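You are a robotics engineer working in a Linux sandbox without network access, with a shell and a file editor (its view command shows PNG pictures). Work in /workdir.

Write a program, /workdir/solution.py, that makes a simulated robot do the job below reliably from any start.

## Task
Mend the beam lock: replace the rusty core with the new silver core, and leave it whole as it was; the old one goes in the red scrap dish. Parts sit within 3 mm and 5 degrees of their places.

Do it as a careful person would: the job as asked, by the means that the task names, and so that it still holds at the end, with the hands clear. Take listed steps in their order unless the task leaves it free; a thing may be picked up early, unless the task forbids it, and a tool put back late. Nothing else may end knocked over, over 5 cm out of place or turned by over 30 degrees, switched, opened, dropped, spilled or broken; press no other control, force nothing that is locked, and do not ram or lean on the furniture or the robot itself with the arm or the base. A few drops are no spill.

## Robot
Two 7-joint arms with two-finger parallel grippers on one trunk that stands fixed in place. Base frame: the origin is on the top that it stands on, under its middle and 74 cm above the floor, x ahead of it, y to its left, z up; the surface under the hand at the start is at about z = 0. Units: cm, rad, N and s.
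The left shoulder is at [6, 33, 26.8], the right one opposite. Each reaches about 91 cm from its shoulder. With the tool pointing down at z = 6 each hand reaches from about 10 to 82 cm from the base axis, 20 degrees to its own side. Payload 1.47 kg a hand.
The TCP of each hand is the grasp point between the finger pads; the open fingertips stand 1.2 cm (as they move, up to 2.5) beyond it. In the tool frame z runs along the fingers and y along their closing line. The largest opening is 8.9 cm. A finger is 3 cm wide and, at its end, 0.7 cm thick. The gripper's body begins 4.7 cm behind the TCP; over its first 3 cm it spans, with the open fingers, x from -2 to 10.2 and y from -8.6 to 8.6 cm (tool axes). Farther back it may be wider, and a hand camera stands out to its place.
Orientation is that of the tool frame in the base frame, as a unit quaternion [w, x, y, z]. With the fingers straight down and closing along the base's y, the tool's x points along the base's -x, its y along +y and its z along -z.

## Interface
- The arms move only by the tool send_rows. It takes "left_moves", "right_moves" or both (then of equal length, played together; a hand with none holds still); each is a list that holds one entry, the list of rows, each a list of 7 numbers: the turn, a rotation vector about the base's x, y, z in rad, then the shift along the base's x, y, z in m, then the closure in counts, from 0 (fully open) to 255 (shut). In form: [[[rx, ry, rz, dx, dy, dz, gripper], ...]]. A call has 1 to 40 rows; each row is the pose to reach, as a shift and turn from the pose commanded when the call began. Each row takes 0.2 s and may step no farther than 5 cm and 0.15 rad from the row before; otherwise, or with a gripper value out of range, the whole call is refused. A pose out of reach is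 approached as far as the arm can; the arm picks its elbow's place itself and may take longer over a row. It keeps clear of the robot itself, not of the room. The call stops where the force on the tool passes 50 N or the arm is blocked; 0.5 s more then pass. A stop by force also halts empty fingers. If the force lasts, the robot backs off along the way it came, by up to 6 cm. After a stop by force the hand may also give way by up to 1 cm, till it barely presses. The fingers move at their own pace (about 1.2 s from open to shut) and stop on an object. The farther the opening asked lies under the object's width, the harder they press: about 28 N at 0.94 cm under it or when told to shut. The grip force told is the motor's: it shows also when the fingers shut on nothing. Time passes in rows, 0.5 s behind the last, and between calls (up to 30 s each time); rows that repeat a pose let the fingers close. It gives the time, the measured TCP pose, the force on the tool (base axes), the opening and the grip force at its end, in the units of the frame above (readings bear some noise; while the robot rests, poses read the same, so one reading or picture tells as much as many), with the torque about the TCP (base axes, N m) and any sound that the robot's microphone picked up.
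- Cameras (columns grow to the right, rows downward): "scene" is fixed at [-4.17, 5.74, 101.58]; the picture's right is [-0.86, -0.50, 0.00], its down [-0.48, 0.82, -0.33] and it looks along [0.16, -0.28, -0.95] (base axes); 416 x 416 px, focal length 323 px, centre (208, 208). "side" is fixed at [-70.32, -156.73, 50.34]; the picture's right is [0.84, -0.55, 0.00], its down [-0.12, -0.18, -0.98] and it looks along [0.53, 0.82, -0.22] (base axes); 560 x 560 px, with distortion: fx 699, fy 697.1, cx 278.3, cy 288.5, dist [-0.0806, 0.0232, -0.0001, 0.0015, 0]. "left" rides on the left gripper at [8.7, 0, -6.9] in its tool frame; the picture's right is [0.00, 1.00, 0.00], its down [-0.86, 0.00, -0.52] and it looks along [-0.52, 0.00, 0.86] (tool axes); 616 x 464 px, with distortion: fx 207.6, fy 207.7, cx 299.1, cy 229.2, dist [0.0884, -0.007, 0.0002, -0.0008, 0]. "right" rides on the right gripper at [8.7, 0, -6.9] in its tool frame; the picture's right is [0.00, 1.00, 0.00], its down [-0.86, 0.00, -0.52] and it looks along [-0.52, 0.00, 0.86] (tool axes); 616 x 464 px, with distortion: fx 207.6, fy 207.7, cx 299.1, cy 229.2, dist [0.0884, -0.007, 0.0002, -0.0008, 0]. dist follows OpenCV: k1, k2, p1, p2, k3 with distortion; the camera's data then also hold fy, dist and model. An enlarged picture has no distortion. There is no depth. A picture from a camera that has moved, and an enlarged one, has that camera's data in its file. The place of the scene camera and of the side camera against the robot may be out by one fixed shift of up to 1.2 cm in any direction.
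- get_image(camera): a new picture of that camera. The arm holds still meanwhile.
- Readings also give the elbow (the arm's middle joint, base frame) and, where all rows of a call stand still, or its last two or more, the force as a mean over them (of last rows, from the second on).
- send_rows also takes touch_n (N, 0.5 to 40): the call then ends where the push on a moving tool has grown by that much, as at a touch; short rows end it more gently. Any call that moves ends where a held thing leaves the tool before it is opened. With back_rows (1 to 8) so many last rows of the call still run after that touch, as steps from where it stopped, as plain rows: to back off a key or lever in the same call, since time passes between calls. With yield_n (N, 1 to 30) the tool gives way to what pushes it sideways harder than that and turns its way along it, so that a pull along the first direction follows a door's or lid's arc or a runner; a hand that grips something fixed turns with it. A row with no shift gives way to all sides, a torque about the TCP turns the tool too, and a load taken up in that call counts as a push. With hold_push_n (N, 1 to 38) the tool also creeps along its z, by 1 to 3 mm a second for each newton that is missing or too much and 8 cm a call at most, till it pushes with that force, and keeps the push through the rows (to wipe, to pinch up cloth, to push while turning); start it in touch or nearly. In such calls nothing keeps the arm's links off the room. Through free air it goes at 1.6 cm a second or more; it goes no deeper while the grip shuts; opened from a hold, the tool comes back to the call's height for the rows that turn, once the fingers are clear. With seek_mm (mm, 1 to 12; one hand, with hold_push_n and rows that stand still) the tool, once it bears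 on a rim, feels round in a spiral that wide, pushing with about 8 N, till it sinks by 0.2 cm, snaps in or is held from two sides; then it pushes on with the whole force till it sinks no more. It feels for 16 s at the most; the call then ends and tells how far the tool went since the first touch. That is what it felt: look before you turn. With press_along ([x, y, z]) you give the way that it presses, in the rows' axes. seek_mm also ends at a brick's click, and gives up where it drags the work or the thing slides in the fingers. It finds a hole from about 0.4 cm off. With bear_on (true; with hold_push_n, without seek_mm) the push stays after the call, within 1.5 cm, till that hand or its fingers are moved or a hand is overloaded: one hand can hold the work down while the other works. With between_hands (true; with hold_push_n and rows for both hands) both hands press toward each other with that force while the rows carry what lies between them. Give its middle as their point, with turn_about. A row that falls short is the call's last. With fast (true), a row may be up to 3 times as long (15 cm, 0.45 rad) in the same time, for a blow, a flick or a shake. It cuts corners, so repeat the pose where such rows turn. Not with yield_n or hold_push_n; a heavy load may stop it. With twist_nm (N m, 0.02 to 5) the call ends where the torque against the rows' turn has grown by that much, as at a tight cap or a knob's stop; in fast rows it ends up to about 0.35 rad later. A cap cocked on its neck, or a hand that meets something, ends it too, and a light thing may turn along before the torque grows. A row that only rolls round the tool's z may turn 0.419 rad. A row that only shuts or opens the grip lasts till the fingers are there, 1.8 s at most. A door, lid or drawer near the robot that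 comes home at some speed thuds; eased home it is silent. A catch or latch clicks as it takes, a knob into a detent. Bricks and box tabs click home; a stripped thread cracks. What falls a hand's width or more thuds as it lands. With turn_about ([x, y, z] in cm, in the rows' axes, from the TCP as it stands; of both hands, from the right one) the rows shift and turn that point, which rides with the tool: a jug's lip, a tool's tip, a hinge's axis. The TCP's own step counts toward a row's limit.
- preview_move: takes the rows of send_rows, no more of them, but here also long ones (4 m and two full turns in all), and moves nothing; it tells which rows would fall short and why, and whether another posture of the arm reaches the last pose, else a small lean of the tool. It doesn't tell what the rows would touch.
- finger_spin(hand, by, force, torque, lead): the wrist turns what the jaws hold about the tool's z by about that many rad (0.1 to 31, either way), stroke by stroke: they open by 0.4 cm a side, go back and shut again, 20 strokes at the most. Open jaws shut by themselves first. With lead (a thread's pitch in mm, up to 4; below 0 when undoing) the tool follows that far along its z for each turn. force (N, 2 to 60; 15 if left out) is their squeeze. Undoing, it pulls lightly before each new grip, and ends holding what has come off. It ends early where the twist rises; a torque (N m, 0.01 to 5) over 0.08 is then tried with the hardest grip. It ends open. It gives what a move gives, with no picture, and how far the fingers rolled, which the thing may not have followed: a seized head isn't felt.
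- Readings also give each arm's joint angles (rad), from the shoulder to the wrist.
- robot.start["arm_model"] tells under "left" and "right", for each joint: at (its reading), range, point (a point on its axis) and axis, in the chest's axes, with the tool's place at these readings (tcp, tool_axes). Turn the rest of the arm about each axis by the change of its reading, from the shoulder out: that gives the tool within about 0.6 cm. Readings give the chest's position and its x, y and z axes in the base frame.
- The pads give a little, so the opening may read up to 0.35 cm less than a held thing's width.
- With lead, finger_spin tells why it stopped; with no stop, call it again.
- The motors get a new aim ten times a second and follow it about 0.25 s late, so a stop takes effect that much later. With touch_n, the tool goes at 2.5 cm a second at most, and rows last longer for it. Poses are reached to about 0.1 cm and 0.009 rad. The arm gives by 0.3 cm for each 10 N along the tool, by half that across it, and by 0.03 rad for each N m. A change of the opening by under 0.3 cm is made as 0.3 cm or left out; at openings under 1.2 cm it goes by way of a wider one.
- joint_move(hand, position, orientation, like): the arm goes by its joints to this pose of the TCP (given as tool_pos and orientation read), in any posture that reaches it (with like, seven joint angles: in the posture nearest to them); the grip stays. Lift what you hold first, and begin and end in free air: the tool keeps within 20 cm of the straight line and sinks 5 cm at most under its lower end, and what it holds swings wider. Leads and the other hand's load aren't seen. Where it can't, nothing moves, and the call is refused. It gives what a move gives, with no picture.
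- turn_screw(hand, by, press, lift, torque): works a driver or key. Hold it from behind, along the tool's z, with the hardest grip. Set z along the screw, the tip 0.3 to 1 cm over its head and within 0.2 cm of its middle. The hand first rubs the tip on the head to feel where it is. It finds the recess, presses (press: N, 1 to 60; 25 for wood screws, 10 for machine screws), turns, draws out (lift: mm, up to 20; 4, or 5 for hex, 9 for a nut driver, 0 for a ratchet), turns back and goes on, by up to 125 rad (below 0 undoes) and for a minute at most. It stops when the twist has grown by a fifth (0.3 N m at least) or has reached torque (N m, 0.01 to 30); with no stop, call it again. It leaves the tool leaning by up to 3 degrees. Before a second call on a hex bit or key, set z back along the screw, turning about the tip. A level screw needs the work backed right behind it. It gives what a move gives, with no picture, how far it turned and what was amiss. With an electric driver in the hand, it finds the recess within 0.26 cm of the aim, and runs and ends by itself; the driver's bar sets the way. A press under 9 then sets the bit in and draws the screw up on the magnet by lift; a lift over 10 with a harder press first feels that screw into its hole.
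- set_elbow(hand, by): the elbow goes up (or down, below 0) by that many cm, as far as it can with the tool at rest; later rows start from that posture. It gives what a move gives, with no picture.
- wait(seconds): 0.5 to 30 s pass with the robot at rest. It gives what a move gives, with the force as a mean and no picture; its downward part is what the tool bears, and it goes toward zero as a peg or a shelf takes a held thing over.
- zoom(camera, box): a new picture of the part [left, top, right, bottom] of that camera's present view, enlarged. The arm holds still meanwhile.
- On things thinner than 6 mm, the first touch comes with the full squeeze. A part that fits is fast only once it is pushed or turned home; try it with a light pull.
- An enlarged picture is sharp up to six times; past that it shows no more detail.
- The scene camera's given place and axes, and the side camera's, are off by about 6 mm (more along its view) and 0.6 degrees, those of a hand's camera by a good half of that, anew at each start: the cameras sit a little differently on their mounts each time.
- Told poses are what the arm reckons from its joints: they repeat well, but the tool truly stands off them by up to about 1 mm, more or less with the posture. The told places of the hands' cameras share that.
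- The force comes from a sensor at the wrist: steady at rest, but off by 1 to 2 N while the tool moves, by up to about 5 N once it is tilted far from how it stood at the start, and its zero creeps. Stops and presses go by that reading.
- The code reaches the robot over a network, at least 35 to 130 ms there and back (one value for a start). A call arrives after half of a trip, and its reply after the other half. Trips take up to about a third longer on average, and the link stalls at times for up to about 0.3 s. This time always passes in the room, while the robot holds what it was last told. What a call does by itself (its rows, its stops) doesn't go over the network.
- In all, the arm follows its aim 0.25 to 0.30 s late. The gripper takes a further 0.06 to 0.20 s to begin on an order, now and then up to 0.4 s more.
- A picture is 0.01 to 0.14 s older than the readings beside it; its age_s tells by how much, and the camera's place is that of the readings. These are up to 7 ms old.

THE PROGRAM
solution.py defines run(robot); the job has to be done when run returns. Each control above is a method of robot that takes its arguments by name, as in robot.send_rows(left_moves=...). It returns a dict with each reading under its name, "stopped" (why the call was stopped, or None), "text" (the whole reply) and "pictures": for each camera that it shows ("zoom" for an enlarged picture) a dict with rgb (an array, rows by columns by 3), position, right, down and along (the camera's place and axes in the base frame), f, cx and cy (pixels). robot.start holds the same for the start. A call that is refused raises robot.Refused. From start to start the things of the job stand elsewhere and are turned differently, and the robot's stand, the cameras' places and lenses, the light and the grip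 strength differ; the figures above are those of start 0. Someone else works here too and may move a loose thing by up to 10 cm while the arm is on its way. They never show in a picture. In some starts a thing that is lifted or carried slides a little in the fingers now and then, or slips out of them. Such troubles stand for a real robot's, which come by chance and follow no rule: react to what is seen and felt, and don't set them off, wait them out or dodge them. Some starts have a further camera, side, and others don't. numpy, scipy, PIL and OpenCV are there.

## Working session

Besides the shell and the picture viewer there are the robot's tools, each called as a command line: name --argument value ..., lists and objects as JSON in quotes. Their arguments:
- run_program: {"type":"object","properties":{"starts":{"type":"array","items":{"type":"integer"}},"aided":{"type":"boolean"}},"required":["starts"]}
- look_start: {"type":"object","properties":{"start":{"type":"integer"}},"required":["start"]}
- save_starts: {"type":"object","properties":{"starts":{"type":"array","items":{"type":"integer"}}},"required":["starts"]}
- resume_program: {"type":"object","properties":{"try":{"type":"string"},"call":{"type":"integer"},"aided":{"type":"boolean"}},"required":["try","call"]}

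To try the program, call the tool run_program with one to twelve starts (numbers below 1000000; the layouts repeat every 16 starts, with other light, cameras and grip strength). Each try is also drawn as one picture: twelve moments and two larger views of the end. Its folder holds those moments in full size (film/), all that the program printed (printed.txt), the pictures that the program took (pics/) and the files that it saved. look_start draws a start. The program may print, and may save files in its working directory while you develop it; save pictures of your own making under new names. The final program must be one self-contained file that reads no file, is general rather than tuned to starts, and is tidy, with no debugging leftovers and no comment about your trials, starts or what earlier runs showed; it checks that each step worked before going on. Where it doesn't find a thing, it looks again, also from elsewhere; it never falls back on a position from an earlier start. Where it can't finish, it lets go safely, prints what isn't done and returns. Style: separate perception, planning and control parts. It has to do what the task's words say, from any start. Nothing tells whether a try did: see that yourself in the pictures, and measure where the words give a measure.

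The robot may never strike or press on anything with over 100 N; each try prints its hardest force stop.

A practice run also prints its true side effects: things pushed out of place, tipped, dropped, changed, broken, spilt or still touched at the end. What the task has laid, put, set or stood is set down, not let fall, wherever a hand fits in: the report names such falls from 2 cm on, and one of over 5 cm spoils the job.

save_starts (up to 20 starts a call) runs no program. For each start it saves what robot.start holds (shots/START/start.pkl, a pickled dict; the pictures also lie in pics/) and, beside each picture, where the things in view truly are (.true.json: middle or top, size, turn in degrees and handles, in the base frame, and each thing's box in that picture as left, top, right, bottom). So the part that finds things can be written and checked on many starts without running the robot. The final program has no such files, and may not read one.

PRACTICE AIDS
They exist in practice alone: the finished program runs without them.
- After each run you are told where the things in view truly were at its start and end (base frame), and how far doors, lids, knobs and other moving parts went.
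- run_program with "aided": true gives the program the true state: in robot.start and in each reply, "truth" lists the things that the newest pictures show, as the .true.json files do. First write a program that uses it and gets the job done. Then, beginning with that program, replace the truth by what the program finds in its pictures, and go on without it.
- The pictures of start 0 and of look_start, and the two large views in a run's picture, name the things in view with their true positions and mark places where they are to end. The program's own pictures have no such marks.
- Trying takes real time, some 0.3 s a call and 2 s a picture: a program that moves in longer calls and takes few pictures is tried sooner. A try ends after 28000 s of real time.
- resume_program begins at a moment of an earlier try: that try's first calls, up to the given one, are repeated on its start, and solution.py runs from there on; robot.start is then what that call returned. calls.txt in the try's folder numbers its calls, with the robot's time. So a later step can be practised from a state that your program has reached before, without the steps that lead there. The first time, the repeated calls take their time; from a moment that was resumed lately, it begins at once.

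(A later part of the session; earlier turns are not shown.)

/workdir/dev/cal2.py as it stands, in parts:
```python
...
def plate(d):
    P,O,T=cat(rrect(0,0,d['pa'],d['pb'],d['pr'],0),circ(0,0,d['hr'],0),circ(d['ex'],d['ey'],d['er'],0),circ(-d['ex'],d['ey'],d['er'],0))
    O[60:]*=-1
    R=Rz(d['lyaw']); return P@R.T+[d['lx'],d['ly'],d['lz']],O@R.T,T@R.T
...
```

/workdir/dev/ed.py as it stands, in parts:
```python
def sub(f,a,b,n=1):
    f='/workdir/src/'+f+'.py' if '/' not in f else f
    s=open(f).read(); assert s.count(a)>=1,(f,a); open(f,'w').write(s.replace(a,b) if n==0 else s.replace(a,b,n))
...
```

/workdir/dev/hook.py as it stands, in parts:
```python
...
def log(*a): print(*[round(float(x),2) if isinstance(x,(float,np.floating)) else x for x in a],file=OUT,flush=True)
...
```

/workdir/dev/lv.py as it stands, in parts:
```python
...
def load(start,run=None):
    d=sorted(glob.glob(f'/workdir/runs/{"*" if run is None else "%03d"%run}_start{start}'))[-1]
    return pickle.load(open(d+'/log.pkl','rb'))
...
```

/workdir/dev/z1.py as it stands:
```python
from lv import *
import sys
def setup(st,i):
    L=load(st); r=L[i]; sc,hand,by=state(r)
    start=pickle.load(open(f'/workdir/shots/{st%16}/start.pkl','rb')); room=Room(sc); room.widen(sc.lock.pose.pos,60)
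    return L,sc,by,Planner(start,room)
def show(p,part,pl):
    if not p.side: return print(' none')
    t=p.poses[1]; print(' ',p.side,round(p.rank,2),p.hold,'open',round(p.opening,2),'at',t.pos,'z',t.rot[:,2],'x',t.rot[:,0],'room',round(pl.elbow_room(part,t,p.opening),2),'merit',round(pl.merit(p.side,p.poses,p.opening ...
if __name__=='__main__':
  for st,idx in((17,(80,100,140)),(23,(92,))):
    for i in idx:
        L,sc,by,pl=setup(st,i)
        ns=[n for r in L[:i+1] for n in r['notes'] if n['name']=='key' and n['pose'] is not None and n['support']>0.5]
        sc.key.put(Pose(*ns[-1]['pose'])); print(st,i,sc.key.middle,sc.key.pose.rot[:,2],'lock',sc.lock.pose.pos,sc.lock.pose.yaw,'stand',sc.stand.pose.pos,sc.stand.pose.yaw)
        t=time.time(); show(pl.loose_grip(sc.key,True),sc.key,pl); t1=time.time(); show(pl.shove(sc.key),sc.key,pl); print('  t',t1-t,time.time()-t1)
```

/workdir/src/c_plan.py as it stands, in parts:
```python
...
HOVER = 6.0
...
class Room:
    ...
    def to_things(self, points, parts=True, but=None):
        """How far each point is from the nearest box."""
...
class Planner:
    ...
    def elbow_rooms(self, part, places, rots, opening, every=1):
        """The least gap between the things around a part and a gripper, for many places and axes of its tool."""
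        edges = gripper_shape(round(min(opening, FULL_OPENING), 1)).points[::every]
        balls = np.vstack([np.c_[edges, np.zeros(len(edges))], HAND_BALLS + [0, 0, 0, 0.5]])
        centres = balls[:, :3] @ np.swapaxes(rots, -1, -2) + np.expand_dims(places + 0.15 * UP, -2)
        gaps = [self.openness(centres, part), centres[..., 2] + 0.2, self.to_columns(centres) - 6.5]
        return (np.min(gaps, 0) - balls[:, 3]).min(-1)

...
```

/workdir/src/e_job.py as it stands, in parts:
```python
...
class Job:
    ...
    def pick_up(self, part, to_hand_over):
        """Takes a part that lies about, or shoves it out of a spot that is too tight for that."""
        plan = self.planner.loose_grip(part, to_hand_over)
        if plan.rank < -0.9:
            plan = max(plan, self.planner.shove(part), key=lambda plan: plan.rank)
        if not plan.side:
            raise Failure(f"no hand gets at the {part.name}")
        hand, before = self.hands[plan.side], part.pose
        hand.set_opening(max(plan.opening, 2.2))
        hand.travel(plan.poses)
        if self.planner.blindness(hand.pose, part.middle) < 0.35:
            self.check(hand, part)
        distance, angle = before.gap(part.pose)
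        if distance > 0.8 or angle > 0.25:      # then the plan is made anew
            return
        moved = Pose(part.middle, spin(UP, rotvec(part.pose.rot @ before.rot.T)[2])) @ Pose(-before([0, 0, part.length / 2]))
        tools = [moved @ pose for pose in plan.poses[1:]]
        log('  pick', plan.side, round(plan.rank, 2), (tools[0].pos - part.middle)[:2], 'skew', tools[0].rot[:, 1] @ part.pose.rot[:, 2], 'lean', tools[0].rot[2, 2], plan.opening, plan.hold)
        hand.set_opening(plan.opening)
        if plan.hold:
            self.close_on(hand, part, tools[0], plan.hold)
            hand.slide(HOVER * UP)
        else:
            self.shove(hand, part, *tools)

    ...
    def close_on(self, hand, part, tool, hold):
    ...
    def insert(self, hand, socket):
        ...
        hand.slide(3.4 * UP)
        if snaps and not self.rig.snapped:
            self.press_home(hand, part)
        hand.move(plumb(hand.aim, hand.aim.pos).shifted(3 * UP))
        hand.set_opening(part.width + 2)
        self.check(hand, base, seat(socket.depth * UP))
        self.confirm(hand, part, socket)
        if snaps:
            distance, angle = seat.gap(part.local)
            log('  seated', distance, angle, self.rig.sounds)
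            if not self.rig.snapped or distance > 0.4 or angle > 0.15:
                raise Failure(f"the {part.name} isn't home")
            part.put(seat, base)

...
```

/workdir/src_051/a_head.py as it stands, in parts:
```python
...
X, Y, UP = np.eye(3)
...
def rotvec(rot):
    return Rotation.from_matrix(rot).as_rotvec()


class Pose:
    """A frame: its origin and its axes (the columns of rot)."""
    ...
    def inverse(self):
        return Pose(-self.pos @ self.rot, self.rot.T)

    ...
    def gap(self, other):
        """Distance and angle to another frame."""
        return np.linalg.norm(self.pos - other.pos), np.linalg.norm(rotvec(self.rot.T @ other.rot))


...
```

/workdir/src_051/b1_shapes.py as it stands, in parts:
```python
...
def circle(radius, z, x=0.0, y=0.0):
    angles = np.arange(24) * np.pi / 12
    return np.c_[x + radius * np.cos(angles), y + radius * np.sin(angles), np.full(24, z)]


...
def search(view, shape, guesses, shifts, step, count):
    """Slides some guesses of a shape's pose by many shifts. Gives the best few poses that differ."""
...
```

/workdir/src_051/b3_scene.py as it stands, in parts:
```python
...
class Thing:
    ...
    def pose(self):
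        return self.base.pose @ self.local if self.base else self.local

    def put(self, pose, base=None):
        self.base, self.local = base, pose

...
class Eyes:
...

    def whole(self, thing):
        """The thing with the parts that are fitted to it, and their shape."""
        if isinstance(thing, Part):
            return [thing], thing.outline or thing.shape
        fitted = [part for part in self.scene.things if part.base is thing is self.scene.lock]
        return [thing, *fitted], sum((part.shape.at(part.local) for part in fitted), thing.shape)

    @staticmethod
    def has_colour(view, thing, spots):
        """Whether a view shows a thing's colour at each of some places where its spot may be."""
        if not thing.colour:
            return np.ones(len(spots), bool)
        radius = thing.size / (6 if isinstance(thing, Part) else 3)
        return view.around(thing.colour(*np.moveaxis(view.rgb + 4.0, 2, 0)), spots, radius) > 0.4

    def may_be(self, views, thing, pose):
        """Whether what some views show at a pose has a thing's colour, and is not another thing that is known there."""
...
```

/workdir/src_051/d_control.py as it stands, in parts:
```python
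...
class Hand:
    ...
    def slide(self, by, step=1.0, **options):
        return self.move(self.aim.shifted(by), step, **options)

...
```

```bash
cd /workdir; echo 327; grep -v "discover\|by joints" runs/055_start327/log.txt | sed -n '/fit the new core/,/fit the plate/p' | cut -c1-130; echo 328; grep -v "discover\|by joints\|letters" runs/055_start328/log.txt | sed -n '/fit the plate/,/fit the key/p' | cut -c1-130; echo 324; sed -n '/put the rusty/,/fit the new/p' runs/055_start324/log.txt | tail -5 | cut -c1-120
```

```text
327
fit the new core
   [44] locate r new core 0.72 
  pick right 0.91 [ 1.45 -0.46] skew -0.01 lean -1.0 2.21 Hold.END
   closing [ 0.02 -0.01 -0.  ] None
   width 1.25
   [45] offer l new core 0.76 
  both [-2.  -0.6  1. ] [ 0.9  0.5 -0.4]
   [46] hold l new core 0.69 
   slid [ 0.08  0.02 -0.01] [-0.01  0.   -0.  ]
   refused [ 2.19  0.28 -1.5   2.41 -1.15 -0.55 -0.65] [ 2.19  0.24 -1.28  2.32 -0.84 -0.27  0.19]
   [47] locate l beam lock 0.62 
   [48] hold l new core 0.72 
   slid [ 0.01 -0.02 -0.02] [ 0.01 -0.    0.  ]
   STOP 331 send_rows stopped in row 13 (left hand): the force on the tool changed by as much as was asked; the commanded pose now
   touch [0.  0.1 0. ] 2.95
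   press [0.3 1.1 6.2] 1.1 
  insert new core 14 [0. 0.] 0 0.3 
   press [-0.8  2.3 12.7] 0.77 snap
   [49] locate l beam lock 0.68 
   [50] seat l new core 0.77 
  seated 0.02 0.05 snap
fit the plate
328
fit the plate
   [56] locate l plate 0.96 
  pick left -0.24 [-0.11 -0.  ] skew 0.01 lean -1.0 4.37 Hold.BODY
   closing [ 0.05 -0.11 -0.  ] None
   width 3.39
  bare 0.0 57
   STOP 393 send_rows stopped in row 20 (left hand): the force on the tool changed by as much as was asked; the commanded pose now
  set down plate [-0.02 -0.    0.15]
   [60] locate l plate 0.94 
  pick left 0.79 [-3.6  -0.11] skew 0.0 lean -1.0 4.4 Hold.END
   closing [-0.02 -0.01  0.04] None
   width 3.39
   [61] offer r plate 0.78 
  both [-1.6  2.4 -1. ] [ 0.9 -1.3  0.1]
   [62] hold r plate 0.67 
   slid [ 0.08 -0.    0.03] [ 0.  0. -0.]
   [63] locate r beam lock 0.66 
   [64] hold r plate 0.72 
   slid [-0.02  0.01  0.02] [0. 0. 0.]
   STOP 455 send_rows stopped in row 20 (right hand): the force on the tool changed by as much as was asked; the commanded pose no
   touch [ 0.1 -0.1  1.2] 1.05
   press [-1.4 -1.6  6. ] 1.04 
  insert plate 14 [0. 0.] 0 0.25 
   press [-3.1 -2.2 19.9] 0.92 
   STOP 473 send_rows stopped in row 17 (right hand): the force on the tool changed by as much as was asked; the commanded pose no
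   touch [-0.7  0.   0.5] 0.68
   press [-2.2 -1.4  5.2] 0.67 
   press [-4.3 -2.6 31.7] 0.53 snap
   STOP 494 send_rows stopped in row 2 (right hand): the held thing left the tool; the commanded pose is now the measured one
   rows stopped in row 2 (right hand): the held thing left the tool; the commanded pose is now the measured one []
   [65] locate r beam lock 0.81 
   [66] seat r plate 0.85 
  seated 0.09 0.01 snap
fit the ring pin
   [67] locate r stand 0.83 
   [68] seat r ring pin 0.81 
   closing [0.02 0.   0.  ] None
   width 0.24
  pulled ring pin right [ 0.3 -0.3 -0.6] 
   [69] hold r ring pin 0.68 
   slid [-0.12 -0.02  0.01] [ 0.02 -0.02 -0.01]
   STOP 512 send_rows stopped in row 5 (right hand): the held thing left the tool; the commanded pose is now the measured one
   rows stopped in row 5 (right hand): the held thing left the tool; the commanded pose is now the measured one []
  TROUBLE the ring pin left the fingers
   [70] locate r stand 0.87 
   [71] seat r ring pin 0.7 
   [72] locate r stand 0.83 
   [73] seat r ring pin 0.85 
   closing [-0.    0.02  0.05] None
   width 0.24
  pulled ring pin right [ 1.4 -0.4 -0.5] 
   [74] hold r ring pin 0.56 
   slid [ 0.01 -0.04 -0.  ] [ 0.03  0.01 -0.01]
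   [75] locate r beam lock 0.74 
   [76] hold r ring pin 0.71 
   slid [-0.02 -0.    0.6 ] [-0.   -0.   -0.02]
   STOP 537 send_rows stopped in row 21 (right hand): the force on the tool changed by as much as was asked; the commanded pose no
   touch [ 0.  -0.1 -2.3] 2.04
   press [ 0.6 -0.2  5.2] 1.54 
  insert ring pin 14 [0. 0.] 0 0.74 
   press [-1.6 -2.1 13.5] 0.68 snap
   [77] locate r beam lock 0.77 
   [78] seat r ring pin 0.87 
  seated 0.04 0.03 snap
fit the key
324
   [42] resolve r rusty core 0.81 
   [43] resolve r rusty core 0.81 
   by joints right None [ 0.61 -0.58 -0.26  2.72  2.97 -0.99 -1.76] [ 0.14 -1.39  0.03  3.    0.03  1.53  0.15] 0.73
   [44] locate r scrap dish 0.87 
fit the new core
```

```bash
cd /workdir; for f in runs/04*/log.txt runs/05*/log.txt; do grep -A1 "seat . new core" $f | grep seated; done | awk '{print $3}' | sort | uniq -c; cd dev; python - <<'E'
from lv import *
L=load(328); last=None
for i,r in enumerate(L):
    if 'beam lock' in r['scene']:
        p=Pose(*r['scene']['beam lock'][0])
        if last is None or p.gap(last)[0]>0.2: print(i,r['call'],p.pos,np.degrees(p.yaw),[ (n['tag'],n['name']) for n in r['notes']][:1])
        last=p
E
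cd ..; grep -v "discover\|letters" runs/055_start328/log.txt | sed -n '/take the plate/,/fit the new/p' | cut -c1-150
```

```text
      9 0.0
     26 0.01
      4 0.02
      1 0.05
2 30 [ 24.47 -13.64   0.02] -88.07830694809222 []
64 450 [ 23.57 -13.46   0.02] -84.85151509137945 [('hold', 'plate')]
take the plate off
   [31] locate l beam lock 0.86 
   closing [-0.02 -0.05 -0.05] None
   width 3.39
  pulled plate left [ 0.2 -0.6 -0.6] pop
   STOP 186 send_rows stopped in row 9 (left hand): the held thing left the tool; the commanded pose is now the measured one
   rows stopped in row 9 (left hand): the held thing left the tool; the commanded pose is now the measured one []
  TROUBLE the plate left the fingers
   [35] resolve l plate 0.94 
   [36] resolve l plate 0.94 
put the rusty core in the scrap dish
   by joints right None [ 2.28  0.4  -2.33  1.75  0.06  1.55 -0.41] [ 2.25  0.77 -1.92  2.42 -2.36 -1.18 -0.19] 0.84
   [37] locate r beam lock 0.76 
   closing [-0.02  0.03 -0.04] None
   width 1.47
  pulled rusty core right [ 0.   1.4 -0.6] pop
   [38] locate r scrap dish 0.89 
   STOP 229 send_rows stopped in row 21 (right hand): the force on the tool changed by as much as was asked; the commanded pose now lies on the row's 
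  set down rusty core [-0.02  0.03 -0.01]
   [42] resolve r rusty core 0.75 
   [43] resolve r rusty core 0.75 
   [44] locate r scrap dish 0.75 
fit the new core
```

```bash
cd /workdir/dev; python - <<'E'
from lv import *
L=load(328)
for i in (44,47,50,52,54,56,57,58,59,60,61):
    r=L[i]; s=r['scene']; print(i,r['call'],r['side'],'tool',r['hands'][r['side']][0][0],'x',r['hands'][r['side']][0][1][:,0],'open',r['hands'][r['side']][1],'plate',s.get('plate',[[None]])[0][0],r['subjects'])
E
sed -n '/fit the new core/,/fit the plate/p' ../runs/055_start328/log.txt | grep -v "discover\|letters" | cut -c1-140; python lv.py 328: 36 56 57 60 62 63
```

```text
44 248 right tool [ 19.93 -44.05  19.01] x [ 1. -0. -0.] open 7.49 plate [31.95  0.24  1.44] ['scrap dish']
47 276 right tool [29.97 22.44 11.7 ] x [ 0.96  0.28 -0.  ] open 7.49 plate [31.95  0.24  1.44] ['new core']
50 302 left tool [24.23  6.37 21.75] x [ 0.31  0.77 -0.56] open 2.73 plate [31.95  0.24  1.44] ['new core']
52 328 left tool [ 24.42 -13.52  17.06] x [ 0.03  1.   -0.  ] open 1.47 plate [31.95  0.24  1.44] ['beam lock']
54 369 left tool [ 24.56 -13.59  16.91] x [ 0.08  1.   -0.01] open 3.46 plate [31.95  0.24  1.44] ['beam lock', 'new core']
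56 377 left tool [31.98  0.19  8.74] x [-1.   -0.03 -0.  ] open 4.38 plate [31.95  0.24  1.44] ['plate']
57 391 left tool [40.   20.47 11.67] x [-1.   -0.02 -0.  ] open 3.39 plate [-0.05 -0.    1.26] []
58 398 left tool [39.97 20.43 11.79] x [-1.   -0.02  0.  ] open 7.49 plate None ['plate']
59 399 left tool [39.97 20.43 11.79] x [-1.   -0.02  0.  ] open 7.49 plate None ['plate']
60 405 left tool [36.58 20.31  8.63] x [ 1.    0.03 -0.  ] open 4.41 plate [40.15 20.44  0.84] ['plate']
61 428 right tool [27.95 -7.55 15.07] x [0.48 0.   0.88] open 4.72 plate [ 3.6  -0.    1.76] ['plate']
fit the new core
   by joints right None [ 1.02  0.94 -2.32  2.66 -2.49 -1.3   1.39] [ 1.15  0.55  0.06  1.72 -0.04  0.88  0.94] 0.84
   [45] locate r new core 0.74 
  pick right -0.62 [0.73 0.16] skew 0.91 lean -1.0 4.38 Hold.BODY
   closing [0.02 0.02 0.03] None
   width 3.33
  bare 0.0 46
   STOP 271 send_rows stopped in row 20 (right hand): the force on the tool changed by as much as was asked; the commanded pose now lies on 
  set down new core [0.04 0.06 0.12]
   [49] locate r new core 0.68 
  pick right 0.91 [-0.96  1.19] skew 0.0 lean -1.0 2.22 Hold.END
   closing [-0.03 -0.12 -0.02] None
   width 1.23
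   by joints left None [ 2.29  0.39 -2.34  1.75  0.05  1.55 -1.44] [ 2.81  0.89 -2.55  2.97 -1.62 -1.01 -2.53] 0.79
   [50] offer l new core 0.8 
  both [-0.7  0.4 -0.8] [0.  0.3 0.9]
   [51] hold l new core 0.77 
   slid [ 0.04 -0.   -0.01] [0.   0.01 0.  ]
   by joints left new core [ 2.63  0.92 -2.28  2.96 -1.42 -1.1  -2.59] [ 1.53  0.17 -0.36  2.02  0.07  0.96  2.69] 0.84
   [52] locate l beam lock 0.69 
   [53] hold l new core 0.78 
   slid [-0.    0.01 -0.01] [-0.   -0.   -0.06]
   STOP 331 send_rows stopped in row 13 (left hand): the force on the tool changed by as much as was asked; the commanded pose now lies on t
   touch [-0.3  0.7  0.1] 2.86
   press [-1.   2.7  6.9] 0.89 snap
  insert new core 14 [0. 0.] 0 0.09 snap
   press [-1.3  2.3 12.1] 0.79 snap
   [54] locate l beam lock 0.74 
   [55] seat l new core 0.79 
  seated 0.07 0.01 snap
fit the plateTraceback (most recent call last):
  File "/workdir/dev/lv.py", line 70, in <module>
    else: t,im=pic(L,int(a.rstrip('n')),not a.endswith('n')); items.append((s+':'+t,im))
               ~~~^^^^^^^^^^^^^^^^^^^^^^^^^^^^^^^^^^^^^^^^^^
  File "/workdir/dev/lv.py", line 65, in pic
    return f"{i} {n['tag']} {n['name']} {n['support']:.2f}",draw(v,shape_of(n).at(Pose(*n['pose'])))
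                                                                   ~~~~~~~~^^^
  File "/workdir/dev/lv.py", line 51, in shape_of
    return sum((p.shape.at(p.seat) for p in sc.things if p.name in n['fitted']),t.shape)
  File "/workdir/dev/lv.py", line 51, in <genexpr>
    return sum((p.shape.at(p.seat) for p in sc.things if p.name in n['fitted']),t.shape)
                           ^^^^^^
AttributeError: 'Part' object has no attribute 'seat'
```

View /workdir/dev/m.png

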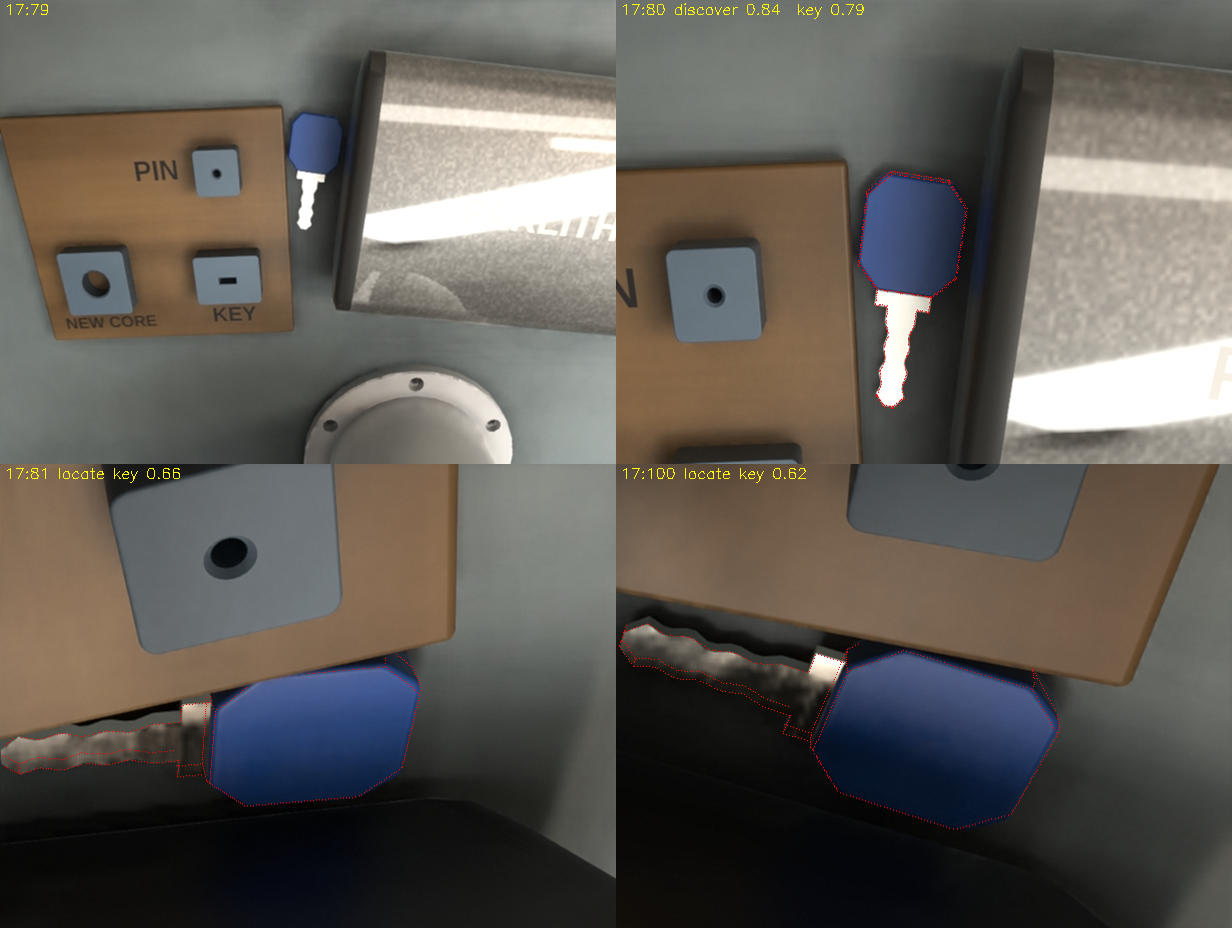

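```bash
cd /workdir/dev; sed -i 's/p.shape.at(p.seat)/p.shape.at(p.home.seats[0])/' lv.py; python lv.py 328: 32 35 56 63; sed -n 377,392p ../runs/055_start328/replies.txt | cut -c1-220
```

```text
377 zoom t=None 4.30 times; it has an f, cx and cy of its own=
378 send_rows t=537.6 left_tool_pos=[31.95, 0.16, 5.67] left_orientation=[0.001, -0.014, 1.0, -0.002] left_force=[0.0, 0.3, -0.7] left_moment=[-0.06, -0.02, -0.01] left_grip_width=4.38 left_grip_force=0.1 left_joint angl
379 send_rows t=538.6 left_tool_pos=[31.96, 0.15, 5.7] left_orientation=[0.001, -0.014, 1.0, -0.002] left_force=[0.1, 0.4, -0.7] left_moment=[-0.08, -0.01, -0.01] left_grip_width=4.38 left_grip_force=0.1 left_joint angle
380 send_rows t=539.6 left_tool_pos=[31.86, 0.16, 5.7] left_orientation=[0.001, -0.014, 1.0, -0.002] left_force=[0.1, 0.5, -0.4] left_moment=[-0.08, -0.01, -0.01] left_grip_width=4.38 left_grip_force=0.0 left_joint angle
381 send_rows t=540.6 left_tool_pos=[31.9, 0.25, 5.69] left_orientation=[0.001, -0.014, 1.0, -0.002] left_force=[0.2, 0.4, -0.4] left_moment=[-0.06, 0.02, -0.02] left_grip_width=4.38 left_grip_force=0.2 left_joint angles
382 send_rows t=543.2 left_tool_pos=[31.94, 0.11, 2.68] left_orientation=[0.001, -0.014, 1.0, -0.002] left_force=[0.3, 0.6, -0.6] left_moment=[-0.1, 0.01, -0.01] left_grip_width=4.38 left_grip_force=0.0 left_joint angles
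383 send_rows t=545.0 left_tool_pos=[31.95, 0.11, 2.69] left_orientation=[0.001, -0.014, 1.0, -0.002] left_force=[0.6, 1.1, -0.4] left_mean force=[0.43, 0.94, -0.43] left_moment=[-0.1, 0.03, -0.03] left_grip_width=3.39 l
384 send_rows t=546.8 left_tool_pos=[31.92, 0.16, 8.68] left_orientation=[0.001, -0.014, 1.0, -0.002] left_force=[-0.1, 0.5, -1.2] left_moment=[-0.09, -0.03, -0.02] left_grip_width=3.39 left_grip_force=27.8 left_joint an
385 joint_move t=548.9 left_tool_pos=[32.23, 4.22, 12.46] left_orientation=[-0.041, -0.07, 0.996, -0.041] left_force=[0.2, 0.5, -1.2] left_moment=[-0.1, 0.02, -0.02] left_grip_width=3.39 left_grip_force=27.5 left_joint a
386 joint_move t=550.0 left_tool_pos=[32.33, 8.71, 15.89] left_orientation=[-0.047, -0.116, 0.99, -0.069] left_force=[0.0, 0.5, -0.9] left_moment=[-0.1, -0.02, -0.01] left_grip_width=3.39 left_grip_force=27.8 left_joint 
387 joint_move t=551.0 left_tool_pos=[33.68, 15.01, 13.75] left_orientation=[-0.048, -0.096, 0.994, -0.02] left_force=[-0.1, 0.3, -0.8] left_moment=[-0.08, -0.02, -0.01] left_grip_width=3.39 left_grip_force=28.4 left_joi
388 joint_move t=552.1 left_tool_pos=[40.02, 20.51, 11.66] left_orientation=[0.001, -0.012, 1.0, -0.002] left_force=[0.0, 0.5, -1.1] left_moment=[-0.1, -0.02, -0.01] left_grip_width=3.39 left_grip_force=27.7 left_joint a
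389 preview_move t=None every row is in reach=
390 send_rows t=553.1 left_tool_pos=[40.0, 20.47, 11.67] left_orientation=[0.001, -0.012, 1.0, -0.002] left_force=[0.0, 0.5, -1.2] left_mean force=[0.04, 0.51, -1.12] left_moment=[-0.09, -0.02, -0.01] left_grip_width=3.3
391 zoom t=None 4.89 times; it has an f, cx and cy of its own=
392 send_rows t=556.9 left_tool_pos=[40.0, 20.46, 4.43] left_orientation=[0.001, -0.012, 1.0, -0.002] left_force=[0.3, 0.4, -0.9] left_moment=[-0.07, 0.03, -0.01] left_grip_width=3.39 left_grip_force=28.0 left_joint angl
```

View /workdir/dev/m.png

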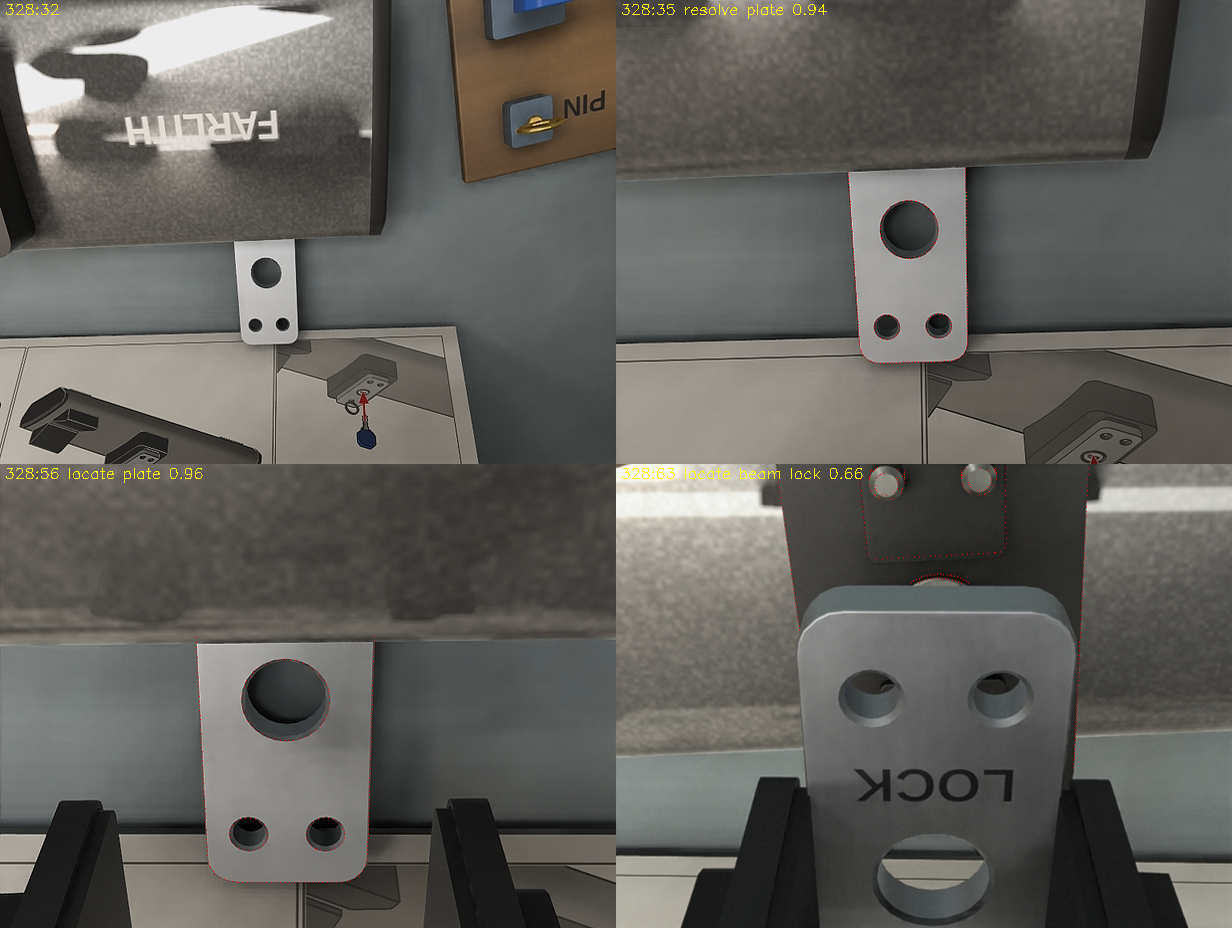

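```bash
cd /workdir; cat runs/04*/log.txt runs/05*/log.txt | grep -B1 "seated" | grep "seat .*yaw" | python3 -c "
import sys,re,collections
d=collections.defaultdict(list)
for l in sys.stdin:
    m=re.search(r'seat . ([a-z ]+) [0-9.]+ err \[(.*)\] yaw (\S+) tilt (\S+)/(\S+)',l)
    d[m[1]].append(((float(m[3])+90)%180-90,float(m[4])-float(m[5]),max(abs(float(x)) for x in m[2].split())))
import numpy as np
for k,v in d.items(): v=np.array(v); print(k,len(v),'sd',v.std(0).round(2),'max',np.abs(v).max(0))
"; for p in "new core" plate "ring pin" key; do echo $p; cat runs/04*/log.txt runs/05*/log.txt | grep -A1 "seat . $p" | grep seated | awk '{print $3}' | sort | uniq -c | tr '\n' ';'; echo; cat runs/04*/log.txt runs/05*/log.txt | grep -A1 "seat . $p" | grep seated | awk '{print $2}' | sort -n | tail -3 | tr '\n' ' '; echo; done; sed -n '/def measure_seat/,/def /p;/def measure_hold/,/def measure_o/p' src/b3_scene.py
```

```text
new core 14 sd [0.26 0.12 0.05] max [0.6  0.6  0.18]
plate 14 sd [0.39 0.16 0.04] max [0.8  0.8  0.21]
ring pin 12 sd [0.39 0.44 0.04] max [0.8  0.9  0.15]
key 11 sd [0.24 1.09 0.03] max [0.7  1.8  0.18]
new core
      9 0.0;     26 0.01;      4 0.02;      1 0.05;
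0.07 0.09 0.1 
plate
      4 0.0;     36 0.01;
0.11 0.11 0.12 
ring pin
     22 0.01;     11 0.02;      5 0.03;
0.06 0.06 0.14 
key
      3 0.0;      5 0.01;     17 0.02;      8 0.03;      3 0.04;
0.2 0.3 0.38 
    def measure_hold(self, hand, sure_of_height):
        """Measures how the held part sits in the fingers. Tells whether it is seen there.

        A shift along the line of sight hardly shows: the part is taken to have kept its height, or else its lean."""
        part = hand.part
        view = self.view(hand, part.pose([0, 0, 0.45 * part.length]), 0.9 * part.size, [part])
        doubts = [0.3, 0.04, 0.012, *part.play] if sure_of_height else [0.012, 0.04, 0.4, *np.multiply(part.play, [1, 0.15, 1])]
        pose, support = self.match(view, part, part.pose, hand.pose @ Pose([0, 0, 1.5]), doubts,
                                   np.outer(np.arange(-8, 9) * 0.04, Y), grid(0.9, 0.06, hand.pose.rot.T[[0, 2]]))
        note('hold', hand, part, view, pose, support)
        if support > self.LIKELY:
            log('   slid', (hand.pose.inverse() @ pose).pos - part.local.pos, rotvec(hand.pose.rot.T @ pose.rot @ part.local.rot.T))
            part.put(hand.pose.inverse() @ pose, hand)
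        return support > self.LIKELY

    def measure_offer(self, hand, part):
    def measure_seat(self, hand, part, socket, seat, enough):
        """Measures a part that may stand in a socket, fully in or not. Tells whether it is there."""
        guess = socket.base.pose @ seat
        view = self.view(hand, guess([0, 0, 0.75 * part.length]), part.size, [part])
        turns = grid(socket.lean, 0.05)
        pose, support = self.match(view, part, guess, guess @ Pose([0, 0, socket.depth / 2]),
                                   [0.03, 0.03, 0.05 if socket.lean else 0.3, *[0.02 + socket.lean] * 3], turns,
                                   np.outer(np.arange(-0.06, 0.2 if socket.lean else socket.depth, 0.06), UP))
        note('seat', hand, part, view, pose, support)
        if support > enough:
            part.put(socket.base.pose.inverse() @ pose, socket.base)
        return support > enough
```

```bash
cd /workdir/dev; python - <<'E'
from ed import *
sub('e_job','''            distance, angle = seat.gap(part.local)
            log('  seated', distance, angle, self.rig.sounds)
            if not self.rig.snapped or distance > 0.4 or angle > 0.15:
''','''            off = seat.inverse() @ part.local
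            log('  seated', off.pos, rotvec(off.rot), self.rig.sounds)
            if not self.rig.snapped or np.linalg.norm(off.pos) > 0.4 or np.any(np.abs(rotvec(off.rot)) > [0.1, 0.1, 0.07]):
''')
sub('e_job','''            self.close_on(hand, part, tools[0], plan.hold)
            hand.slide(HOVER * UP)
''','''            self.close_on(hand, part, tools[0], plan.hold)
            hand.slide(self.planner.way_out(hand))
''')
sub('c_plan','''    @staticmethod
    def pushes(points):''','''    def way_out(self, hand):
        """The shift that lifts a part that has just been taken: straight up, unless something overhangs it."""
        part = hand.part
        points, shares = part.pose(part.shape.points[::5]), np.arange(1, 13) / 12

        def ease(shift):
            steps = np.outer(shares, shift)
            gap = min(self.room.to_things(points + steps[:, None]).min(),
                      self.elbow_rooms(part, hand.aim.pos + steps, hand.aim.rot, hand.opening).min())
            return min(gap + 0.2, 0) - 0.03 * np.linalg.norm(shift[:2])

        return max([HOVER * UP, *circle(2.5, HOVER)[::2], *circle(5, HOVER)[::2]], key=ease)

    @staticmethod
    def pushes(points):''')
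E
cat > z2.py <<'E'
from z1 import *
L,sc,by,pl=setup(328,56)
h=by['left']; h.aim=Pose([31.94,0.11,2.68],h.pose.rot); h.opening=3.39; h.part=sc.plate; sc.plate.put(h.aim.inverse()@sc.plate.pose,h); h.pose=h.aim
t=time.time(); print(pl.way_out(h),time.time()-t)
L,sc,by,pl=setup(328,60)
h=by['left']; h.aim=Pose([36.58,20.31,2.63],h.pose.rot); h.opening=3.39; h.part=sc.plate; sc.plate.put(h.aim.inverse()@sc.plate.pose,h); h.pose=h.aim
print(pl.way_out(h))
E
python z2.py; sed -n 215,496p ../src/b3_scene.py
```

```text
[2.5 0.  6. ] 0.4362525939941406
[0. 0. 6.]
    # ---- pictures

    def picture(self, hand, point, radius):
        """An enlarged picture of what lies within a radius of a point, and the tool's pose with it."""
        lens = self.robot.start["pictures"][hand.side]
        frame = np.array(lens["rgb"].shape[1::-1])
        seen = (hand.pose @ self.MOUNT).local(point)
        ray = seen[:2] / max(seen[2], 1)
        half = np.clip(lens["f"] * radius / max(seen[2], 1), frame[0] / 12, frame[0] / 2) * frame / frame[0]
        middle = lens["f"] * ray * (1 + lens["dist"][0] * min(ray @ ray, 2)) + [lens["cx"], lens["cy"]]
        middle = np.clip(middle, half, frame - half)
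        corners = [int(round(value)) for value in np.r_[middle - half, middle + half]]
        picture = self.robot.zoom(camera=hand.side, box=corners)["pictures"]["zoom"]
        axes = Rotation.from_matrix(np.c_[picture["right"], picture["down"], picture["along"]]).as_matrix()
        return picture, Pose(hand.pose.pos, axes @ self.MOUNT.rot.T)

    def view(self, hand, point, radius, subjects=()):
        """A view in which the grippers and all things but the subjects may block the sight."""
        picture, tool = self.picture(hand, point, radius)
        shapes = [gripper_shape(one.opening).at(one.pose) for one in (hand, hand.other)]
        shapes += [shape.at(thing.pose) for thing in self.scene.known() if thing not in subjects
                   for shape in (thing.shape, thing.outline) if shape]
        tint = next((thing.tint for thing in subjects if thing.base is None), None)
        return View(picture, tool @ self.mounts[hand.side], [hull for shape in shapes for hull in shape.hulls], tint)

    def finger_sights(self, hand):
        """Views of the two fingers at their present opening, in the tool frame."""
        tips = [[0, s * hand.opening / 2, fingertip(hand.opening) - 0.8] for s in (-1, 1)]
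        tips = tips if hand.opening > 2 else [np.mean(tips, 0)]
        return [(View(self.picture(hand, hand.pose(tip), 3.2)[0], self.MOUNT), finger_lines(hand.opening))
                for tip in tips]

    def calibrate(self, side, sights):
        """Finds how a camera sits on its hand from where it sees the fingers. Tells whether it could."""
        pose, support = best_of(
            fit(sights, Pose(), self.MOUNT, [0.3] * 3 + [0.008] * 3, 0.2, start.shifted(depth * self.MOUNT.rot[:, 2]))
            for start in search(*sights[-1], [Pose()], grid(1.0, 0.06, self.MOUNT.rot.T[:2]), 0.06, 1)
            for depth in (0, -0.5, 0.5))
        log('  calibrated', side, support, (pose.inverse() @ self.MOUNT).pos - self.MOUNT.pos)
        if support > self.SURE:
            self.mounts[side] = pose.inverse() @ self.MOUNT
        return support > self.SURE

    # ---- things that stand or lie on the table

    def whole(self, thing):
        """The thing with the parts that are fitted to it, and their shape."""
        if isinstance(thing, Part):
            return [thing], thing.outline or thing.shape
        fitted = [part for part in self.scene.things if part.base is thing is self.scene.lock]
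        return [thing, *fitted], sum((part.shape.at(part.local) for part in fitted), thing.shape)

    @staticmethod
    def has_colour(view, thing, spots):
        """Whether a view shows a thing's colour at each of some places where its spot may be."""
        if not thing.colour:
            return np.ones(len(spots), bool)
        radius = thing.size / (6 if isinstance(thing, Part) else 3)
        return view.around(thing.colour(*np.moveaxis(view.rgb + 4.0, 2, 0)), spots, radius) > 0.4

    def may_be(self, views, thing, pose):
        """Whether what some views show at a pose has a thing's colour, and is not another thing that is known there."""
        spot, loose = pose([thing.spot]), isinstance(thing, Part)
        alike = [other for other in self.scene.standing(thing)
                 if (other.shape is thing.shape if loose else not isinstance(other, Part))]
        return (any(view.shows(spot)[0] and self.has_colour(view, thing, spot)[0] for view in views)
                and all(np.linalg.norm(other.pose(other.spot) - spot) > (1 if loose else 8) for other in alike))

    def refine(self, view, thing, guess, reach):
        """The pose near a guess, at its height and lean, that fits a view best, and its support."""
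        shape, middle = self.whole(thing)[1], guess(np.multiply(thing.spot, 0.6))
        pivot, step = Pose(middle, spin(UP, np.arctan2(guess.rot[1, 2], guess.rot[0, 2]))), thing.size / 50
        loose = isinstance(thing, Part)
        turns = [nudged(guess, pivot, [0, 0, 0, 0, 0, angle]) for angle in np.arange(-3, 4) * (0.06 if loose else 0.03)]
        raised = loose and not thing.on_table(guess)
        doubts = [0.5, 0.5, 0.15 if raised else 0.04, 0.05 * raised, 0.05 * raised + 0.02 * loose, 0.1]
        return best_of(fit([(view, shape)], start, pivot, doubts, 2 * step)
                       for start in search(view, shape, turns, grid(reach, step), step, 2))

    def right_side(self, views, thing, pose):
        """The plate's outline is the same from both sides: its pose, turned over if its word isn't where it should be."""
        if thing is not self.scene.plate:
            return pose
        turned = Pose([0, 0, thing.length], DOWN)
        pose = pose if pose.rot[2, 2] > 0 else pose @ turned
        letters = pose(PLATE_LETTERS)
        busy = max(view.around(view.clearness.max(0) > 0.7, letters, 0)[view.shows(letters)].sum() / len(letters)
                   for view in views)
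        log('   letters', busy)
        return pose if busy > 0.1 else pose @ turned

    def locate(self, hand, thing, at=None):
        """Measures a thing that should be about where it was. Tells whether it is there."""
        point = thing.pose(thing.spot if at is None else at)
        view = self.view(hand, point, thing.size, self.whole(thing)[0])
        pose, support = self.refine(view, thing, thing.pose, 1.3)
        note('locate', hand, thing, view, pose, support)
        enough = self.LIKELY if pose and pose.gap(thing.pose)[0] < 0.5 else self.SURE
        if support > enough:
            thing.put(pose)
        return support > enough

    def candidates(self, view, thing, rest, lean, point, radius):
        """The likeliest poses of a thing that rests in a given way, level or leaning, within a radius of a point."""
        loose, shape = isinstance(thing, Part), thing.outline or thing.shape
        step = max(0.2, thing.size / 25, radius / 55)
        shifts = grid(radius, step) + [point[0], point[1], 0]
        if lean is not None:
            rest = Pose(rot=lean) @ rest
            rest = rest.shifted(-rest(shape.points)[:, 2].min() * UP)
            near = [self.scene.ground(shifts + aside, thing) for aside in circle(0.6 * thing.size, 0)[::3]]
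            shifts[:, 2] = np.min(near, 0)
            if radius > self.NARROW:    # then only where there is a step to lean on
                shifts = shifts[np.ptp(near, axis=0) > 0.8]
        elif loose:
            shifts = np.unique(np.vstack([shifts + np.outer(self.scene.ground(shifts, thing, roofs), UP)
                                          for roofs in (True, False)]), axis=0)
        if not len(shifts):
            return []
        rest = rest.shifted(rest(thing.spot) * [-1, -1, 0])
        spots = shifts + rest(thing.spot)
        leaflet = self.scene.leaflet
        likely = view.shows(spots, leaflet.shape.at(leaflet.pose).hulls if loose else []) & (shifts[:, 0] > 0)
        likely &= self.has_colour(view, thing, spots)
        if loose:
            likely &= view.around(view.clearness.max(0), spots, thing.size / 2) > 0.06
        apart = np.clip(1.5 * step / np.linalg.norm(rest(shape.points)[:, :2], axis=1).max(), 0.065, 0.5)
        turns = [Pose.level(0, 0, 0, yaw) @ rest for yaw in np.arange(*thing.yaws, apart)]
        return search(view, shape, turns, shifts[likely], step, 3) if likely.any() else []

    def suspects(self, hand, thing, point, radius):
        """Where a thing, turned any way, may be within a radius of a point: poses with supports, the best first."""
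        subjects, shape = self.whole(thing)
        view = self.view(hand, point, 1.2 * radius + thing.size / 2, subjects)
        ways = [(Pose(), None)]
        if isinstance(thing, Part):
            leans = itertools.product((0.5,) if radius > self.NARROW else (0.5, 1.0, np.pi / 2), (X, Y, -Y))
            ways = [(rest, None) for rest in thing.rests] + [(thing.rests[0], spin(axis, angle)) for angle, axis in leans]
        fits, closer = [], []
        for rest, lean in ways:
            if best_of(fits)[1] > self.CERTAIN + 0.05:
                break
            for guess in self.candidates(view, thing, rest, lean, point, radius):
                spot = guess(thing.spot)
                close = next((close for close in closer if np.linalg.norm(close.project(spot) - close.size / 2) < 90), None)
                if close is None:
                    if best_of(fits)[1] > self.CERTAIN + 0.05:
                        break
                    close = self.view(hand, spot, 1.4 * thing.size, subjects)
                    closer.append(close)
                for half_turn in (0, np.pi) if thing in (self.scene.lock, self.scene.plate) else (0,):
                    pose, support = self.refine(close, thing, guess.turned(UP, half_turn), max(0.6, thing.size / 8))
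                    if support > self.POSSIBLE and self.may_be([close], thing, pose):
                        seen = close.shows(pose(shape.points[::5])).mean()
                        fits.append((self.right_side([close], thing, pose), support * min(1, seen / 0.7)))
                        note(f'discover {guess.score:.2f} {"" if lean is None else "lean"}', hand, thing, close, *fits[-1])
        return sorted(fits, key=lambda entry: -entry[1])

    def discover(self, hand, thing, point, radius):
        """Looks for a thing that stands on the table within a radius of a point. Tells whether it is there."""
        pose, support = best_of(self.suspects(hand, thing, point, radius))
        if support > self.SURE:
            thing.put(pose)
        return support > self.SURE

    def resolve(self, hand, views, part, guesses):
        """Finds the height and lean of a part from two views, near some guesses. Tells whether both bear it out."""
        shape, middle, fits = part.outline or part.shape, [0, 0, part.length / 2], []
        turns = [Pose(guess(middle), spin(UP, yaw) @ spin(X, about_x) @ spin(Y, about_y) @ guess.rot) @ Pose(middle).inverse()
                 for guess in guesses for yaw in (-0.24, -0.12, 0, 0.12, 0.24)
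                 for about_x, about_y in itertools.product((-0.6, -0.3, 0, 0.3, 0.6), repeat=2)]
        turns += [Pose(guesses[0](middle), spin(UP, yaw) @ spin(Y, slope) @ part.rests[0].rot) @ Pose(middle).inverse()
                  for yaw in np.arange(32) * np.pi / 16 for slope in (-0.5, -0.25, 0, 0.25, 0.5)]
        for first, second in (views, views[::-1]):
            for start in search(first, shape, turns, grid(1.5, 0.12), 0.12, 4):
                start = fit([(first, shape)], start, Pose(start(middle)), [0.3, 0.3, 0.3, 0.1, 0.1, 0.1], 0.2)[0]
                along = np.outer(np.arange(-30, 31) * 0.1, unit(start(middle) - first.camera.pos))
                for start in search(second, shape, [start], along, 0.1, 1):
                    for reach in (0.4, 0.15):
                        start, support = fit([(view, shape) for view in views], start, Pose(start(middle)),
                                             [0.5, 0.5, 0.5, 0.2, 0.2, 0.2], reach)
                    points = start(shape.points[::5])
                    if points[:, 2].min() > -0.4 and self.may_be(views, part, start):
                        fits.append((start, support * min(1, np.mean([view.shows(points) for view in views]) / 0.6)))
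        pose, support = best_of(fits)
        for view in views: note('resolve', hand, part, view, pose, support)
        if support > self.SURE:
            part.put(self.right_side(views, part, pose))
        return support > self.SURE

    def overview(self, hand):
        """Views that together show the table under a hand."""
        return [self.view(hand, np.array([x, hand.aim.pos[1] + aside, 0]), 24) for x in (8, 40) for aside in (-18, 18)]

    def changes(self, pairs, accounted, near):
        """Places where earlier and present views, given in pairs, differ; first the large changes near a point.

        Things that are accounted for, each given by its points, are left out."""
        points = grid(70, 1) + [0, self.scene.lock.pose.pos[1], 0]
        points = points[(points[:, 0] > -6) & (points[:, 0] < 62)]
        points[:, 2] = self.scene.ground(points) + 0.6
        areas, places = np.zeros(len(points)), []
        for earlier, view in pairs:
            seen = view.shows(points) & earlier.shows(points, [])
            if seen.sum() > 100:
                differs = view.differences(earlier, points[seen]).astype(np.uint8)
                for thickness in (cv2.FILLED, 24):
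                    for some in accounted:
                        cv2.drawContours(differs, [cv2.convexHull(view.project(some).astype(np.int32))], 0, 0, thickness)
                areas[seen] = np.maximum(areas[seen], 16 * view.around(differs, points[seen], 2))
        while areas.max() > 0.4:
            away = np.linalg.norm((points - points[areas.argmax()])[:, :2], axis=1)
            place = np.average(points, 0, areas * (away < 5))
            places.append((min(areas.max(), 4) / (10 + np.linalg.norm((place - near)[:2])), place))
            log('   change', place, areas.max(), places[-1][0])
            areas[away < 7] = 0
        return [place for _, place in sorted(places, key=lambda entry: -entry[0])]

    def is_bare(self, hand, pose, half):
        """Tells whether a patch of the table shows no edges."""
        view = self.view(hand, pose.pos, 1.3 * max(half))
        points = pose(grid(1, 0.05) * [*half, 0])
        in_sight = np.all([view.shows(points + aside) for aside in circle(0.8, 0)[::6]], 0)
        edges = view.around(view.edge_maps(3).max(0).repeat(3, 0).repeat(3, 1), points, 0) > 0.75
        busy = (edges & in_sight).sum() / max(in_sight.sum(), 1)
        log('  bare', busy, view.index)
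        return busy < 0.05

    # ---- parts in a hand or in a socket

    def match(self, view, part, guess, pivot, doubts, turns, shifts):
        """Fits a part near a guess, starting from the best of some turns about a pivot and some shifts."""
        shape = part.in_grip or part.shape
        starts = search(view, shape, [nudged(guess, pivot, np.r_[0, 0, 0, turn]) for turn in turns], shifts, 0.06, 3)
        pose, support = best_of((fit([(view, shape)], guess, pivot, doubts, 0.12, start)
                                 for start in [guess, *starts]), guess)
        if part.round:      # only its slot tells how a core is turned
            rolls = [pose.turned(UP, roll) for roll in np.arange(-16, 16) * np.pi / 32]
            slot, clear = best_of(
                fit([(view, CORE_SLOT)], start, start @ Pose(part.length * UP), [0.1, 0.1, 0.01, 0, 0, 0.1], 0.08)
                for start in [pose, *search(view, CORE_SLOT, rolls, grid(0.16, 0.04, pose.rot.T[:2]), 0.04, 3)])
            return Pose(pose.pos, slot.rot), min(support, clear)
        return pose, support

    def measure_hold(self, hand, sure_of_height):
        """Measures how the held part sits in the fingers. Tells whether it is seen there.

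        A shift along the line of sight hardly shows: the part is taken to have kept its height, or else its lean."""
        part = hand.part
        view = self.view(hand, part.pose([0, 0, 0.45 * part.length]), 0.9 * part.size, [part])
        doubts = [0.3, 0.04, 0.012, *part.play] if sure_of_height else [0.012, 0.04, 0.4, *np.multiply(part.play, [1, 0.15, 1])]
        pose, support = self.match(view, part, part.pose, hand.pose @ Pose([0, 0, 1.5]), doubts,
                                   np.outer(np.arange(-8, 9) * 0.04, Y), grid(0.9, 0.06, hand.pose.rot.T[[0, 2]]))
        note('hold', hand, part, view, pose, support)
        if support > self.LIKELY:
            log('   slid', (hand.pose.inverse() @ pose).pos - part.local.pos, rotvec(hand.pose.rot.T @ pose.rot @ part.local.rot.T))
            part.put(hand.pose.inverse() @ pose, hand)
        return support > self.LIKELY

    def measure_offer(self, hand, part):
        """Measures the part that the other hand holds out, head first. Tells whether it is seen."""
        view = self.view(hand, part.pose([0, 0, 0.7 * part.length]), part.size, [part])
        pose, support = self.match(view, part, part.pose, part.pose @ Pose([0, 0, part.length / 2]),
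                                   [0.2, 0.2, 0.1, 0.04, 0.04, 0.1], np.outer(np.arange(-4, 5) * 0.1, UP),
                                   grid(0.8, 0.06, part.pose.rot.T[:2]))
        note('offer', hand, part, view, pose, support)
        if support > self.LIKELY:
            part.put(part.base.pose.inverse() @ pose, part.base)
        return support > self.LIKELY

    def measure_seat(self, hand, part, socket, seat, enough):
        """Measures a part that may stand in a socket, fully in or not. Tells whether it is there."""
        guess = socket.base.pose @ seat
        view = self.view(hand, guess([0, 0, 0.75 * part.length]), part.size, [part])
        turns = grid(socket.lean, 0.05)
        pose, support = self.match(view, part, guess, guess @ Pose([0, 0, socket.depth / 2]),
                                   [0.03, 0.03, 0.05 if socket.lean else 0.3, *[0.02 + socket.lean] * 3], turns,
                                   np.outer(np.arange(-0.06, 0.2 if socket.lean else socket.depth, 0.06), UP))
        note('seat', hand, part, view, pose, support)
        if support > enough:
            part.put(socket.base.pose.inverse() @ pose, socket.base)
        return support > enough
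```

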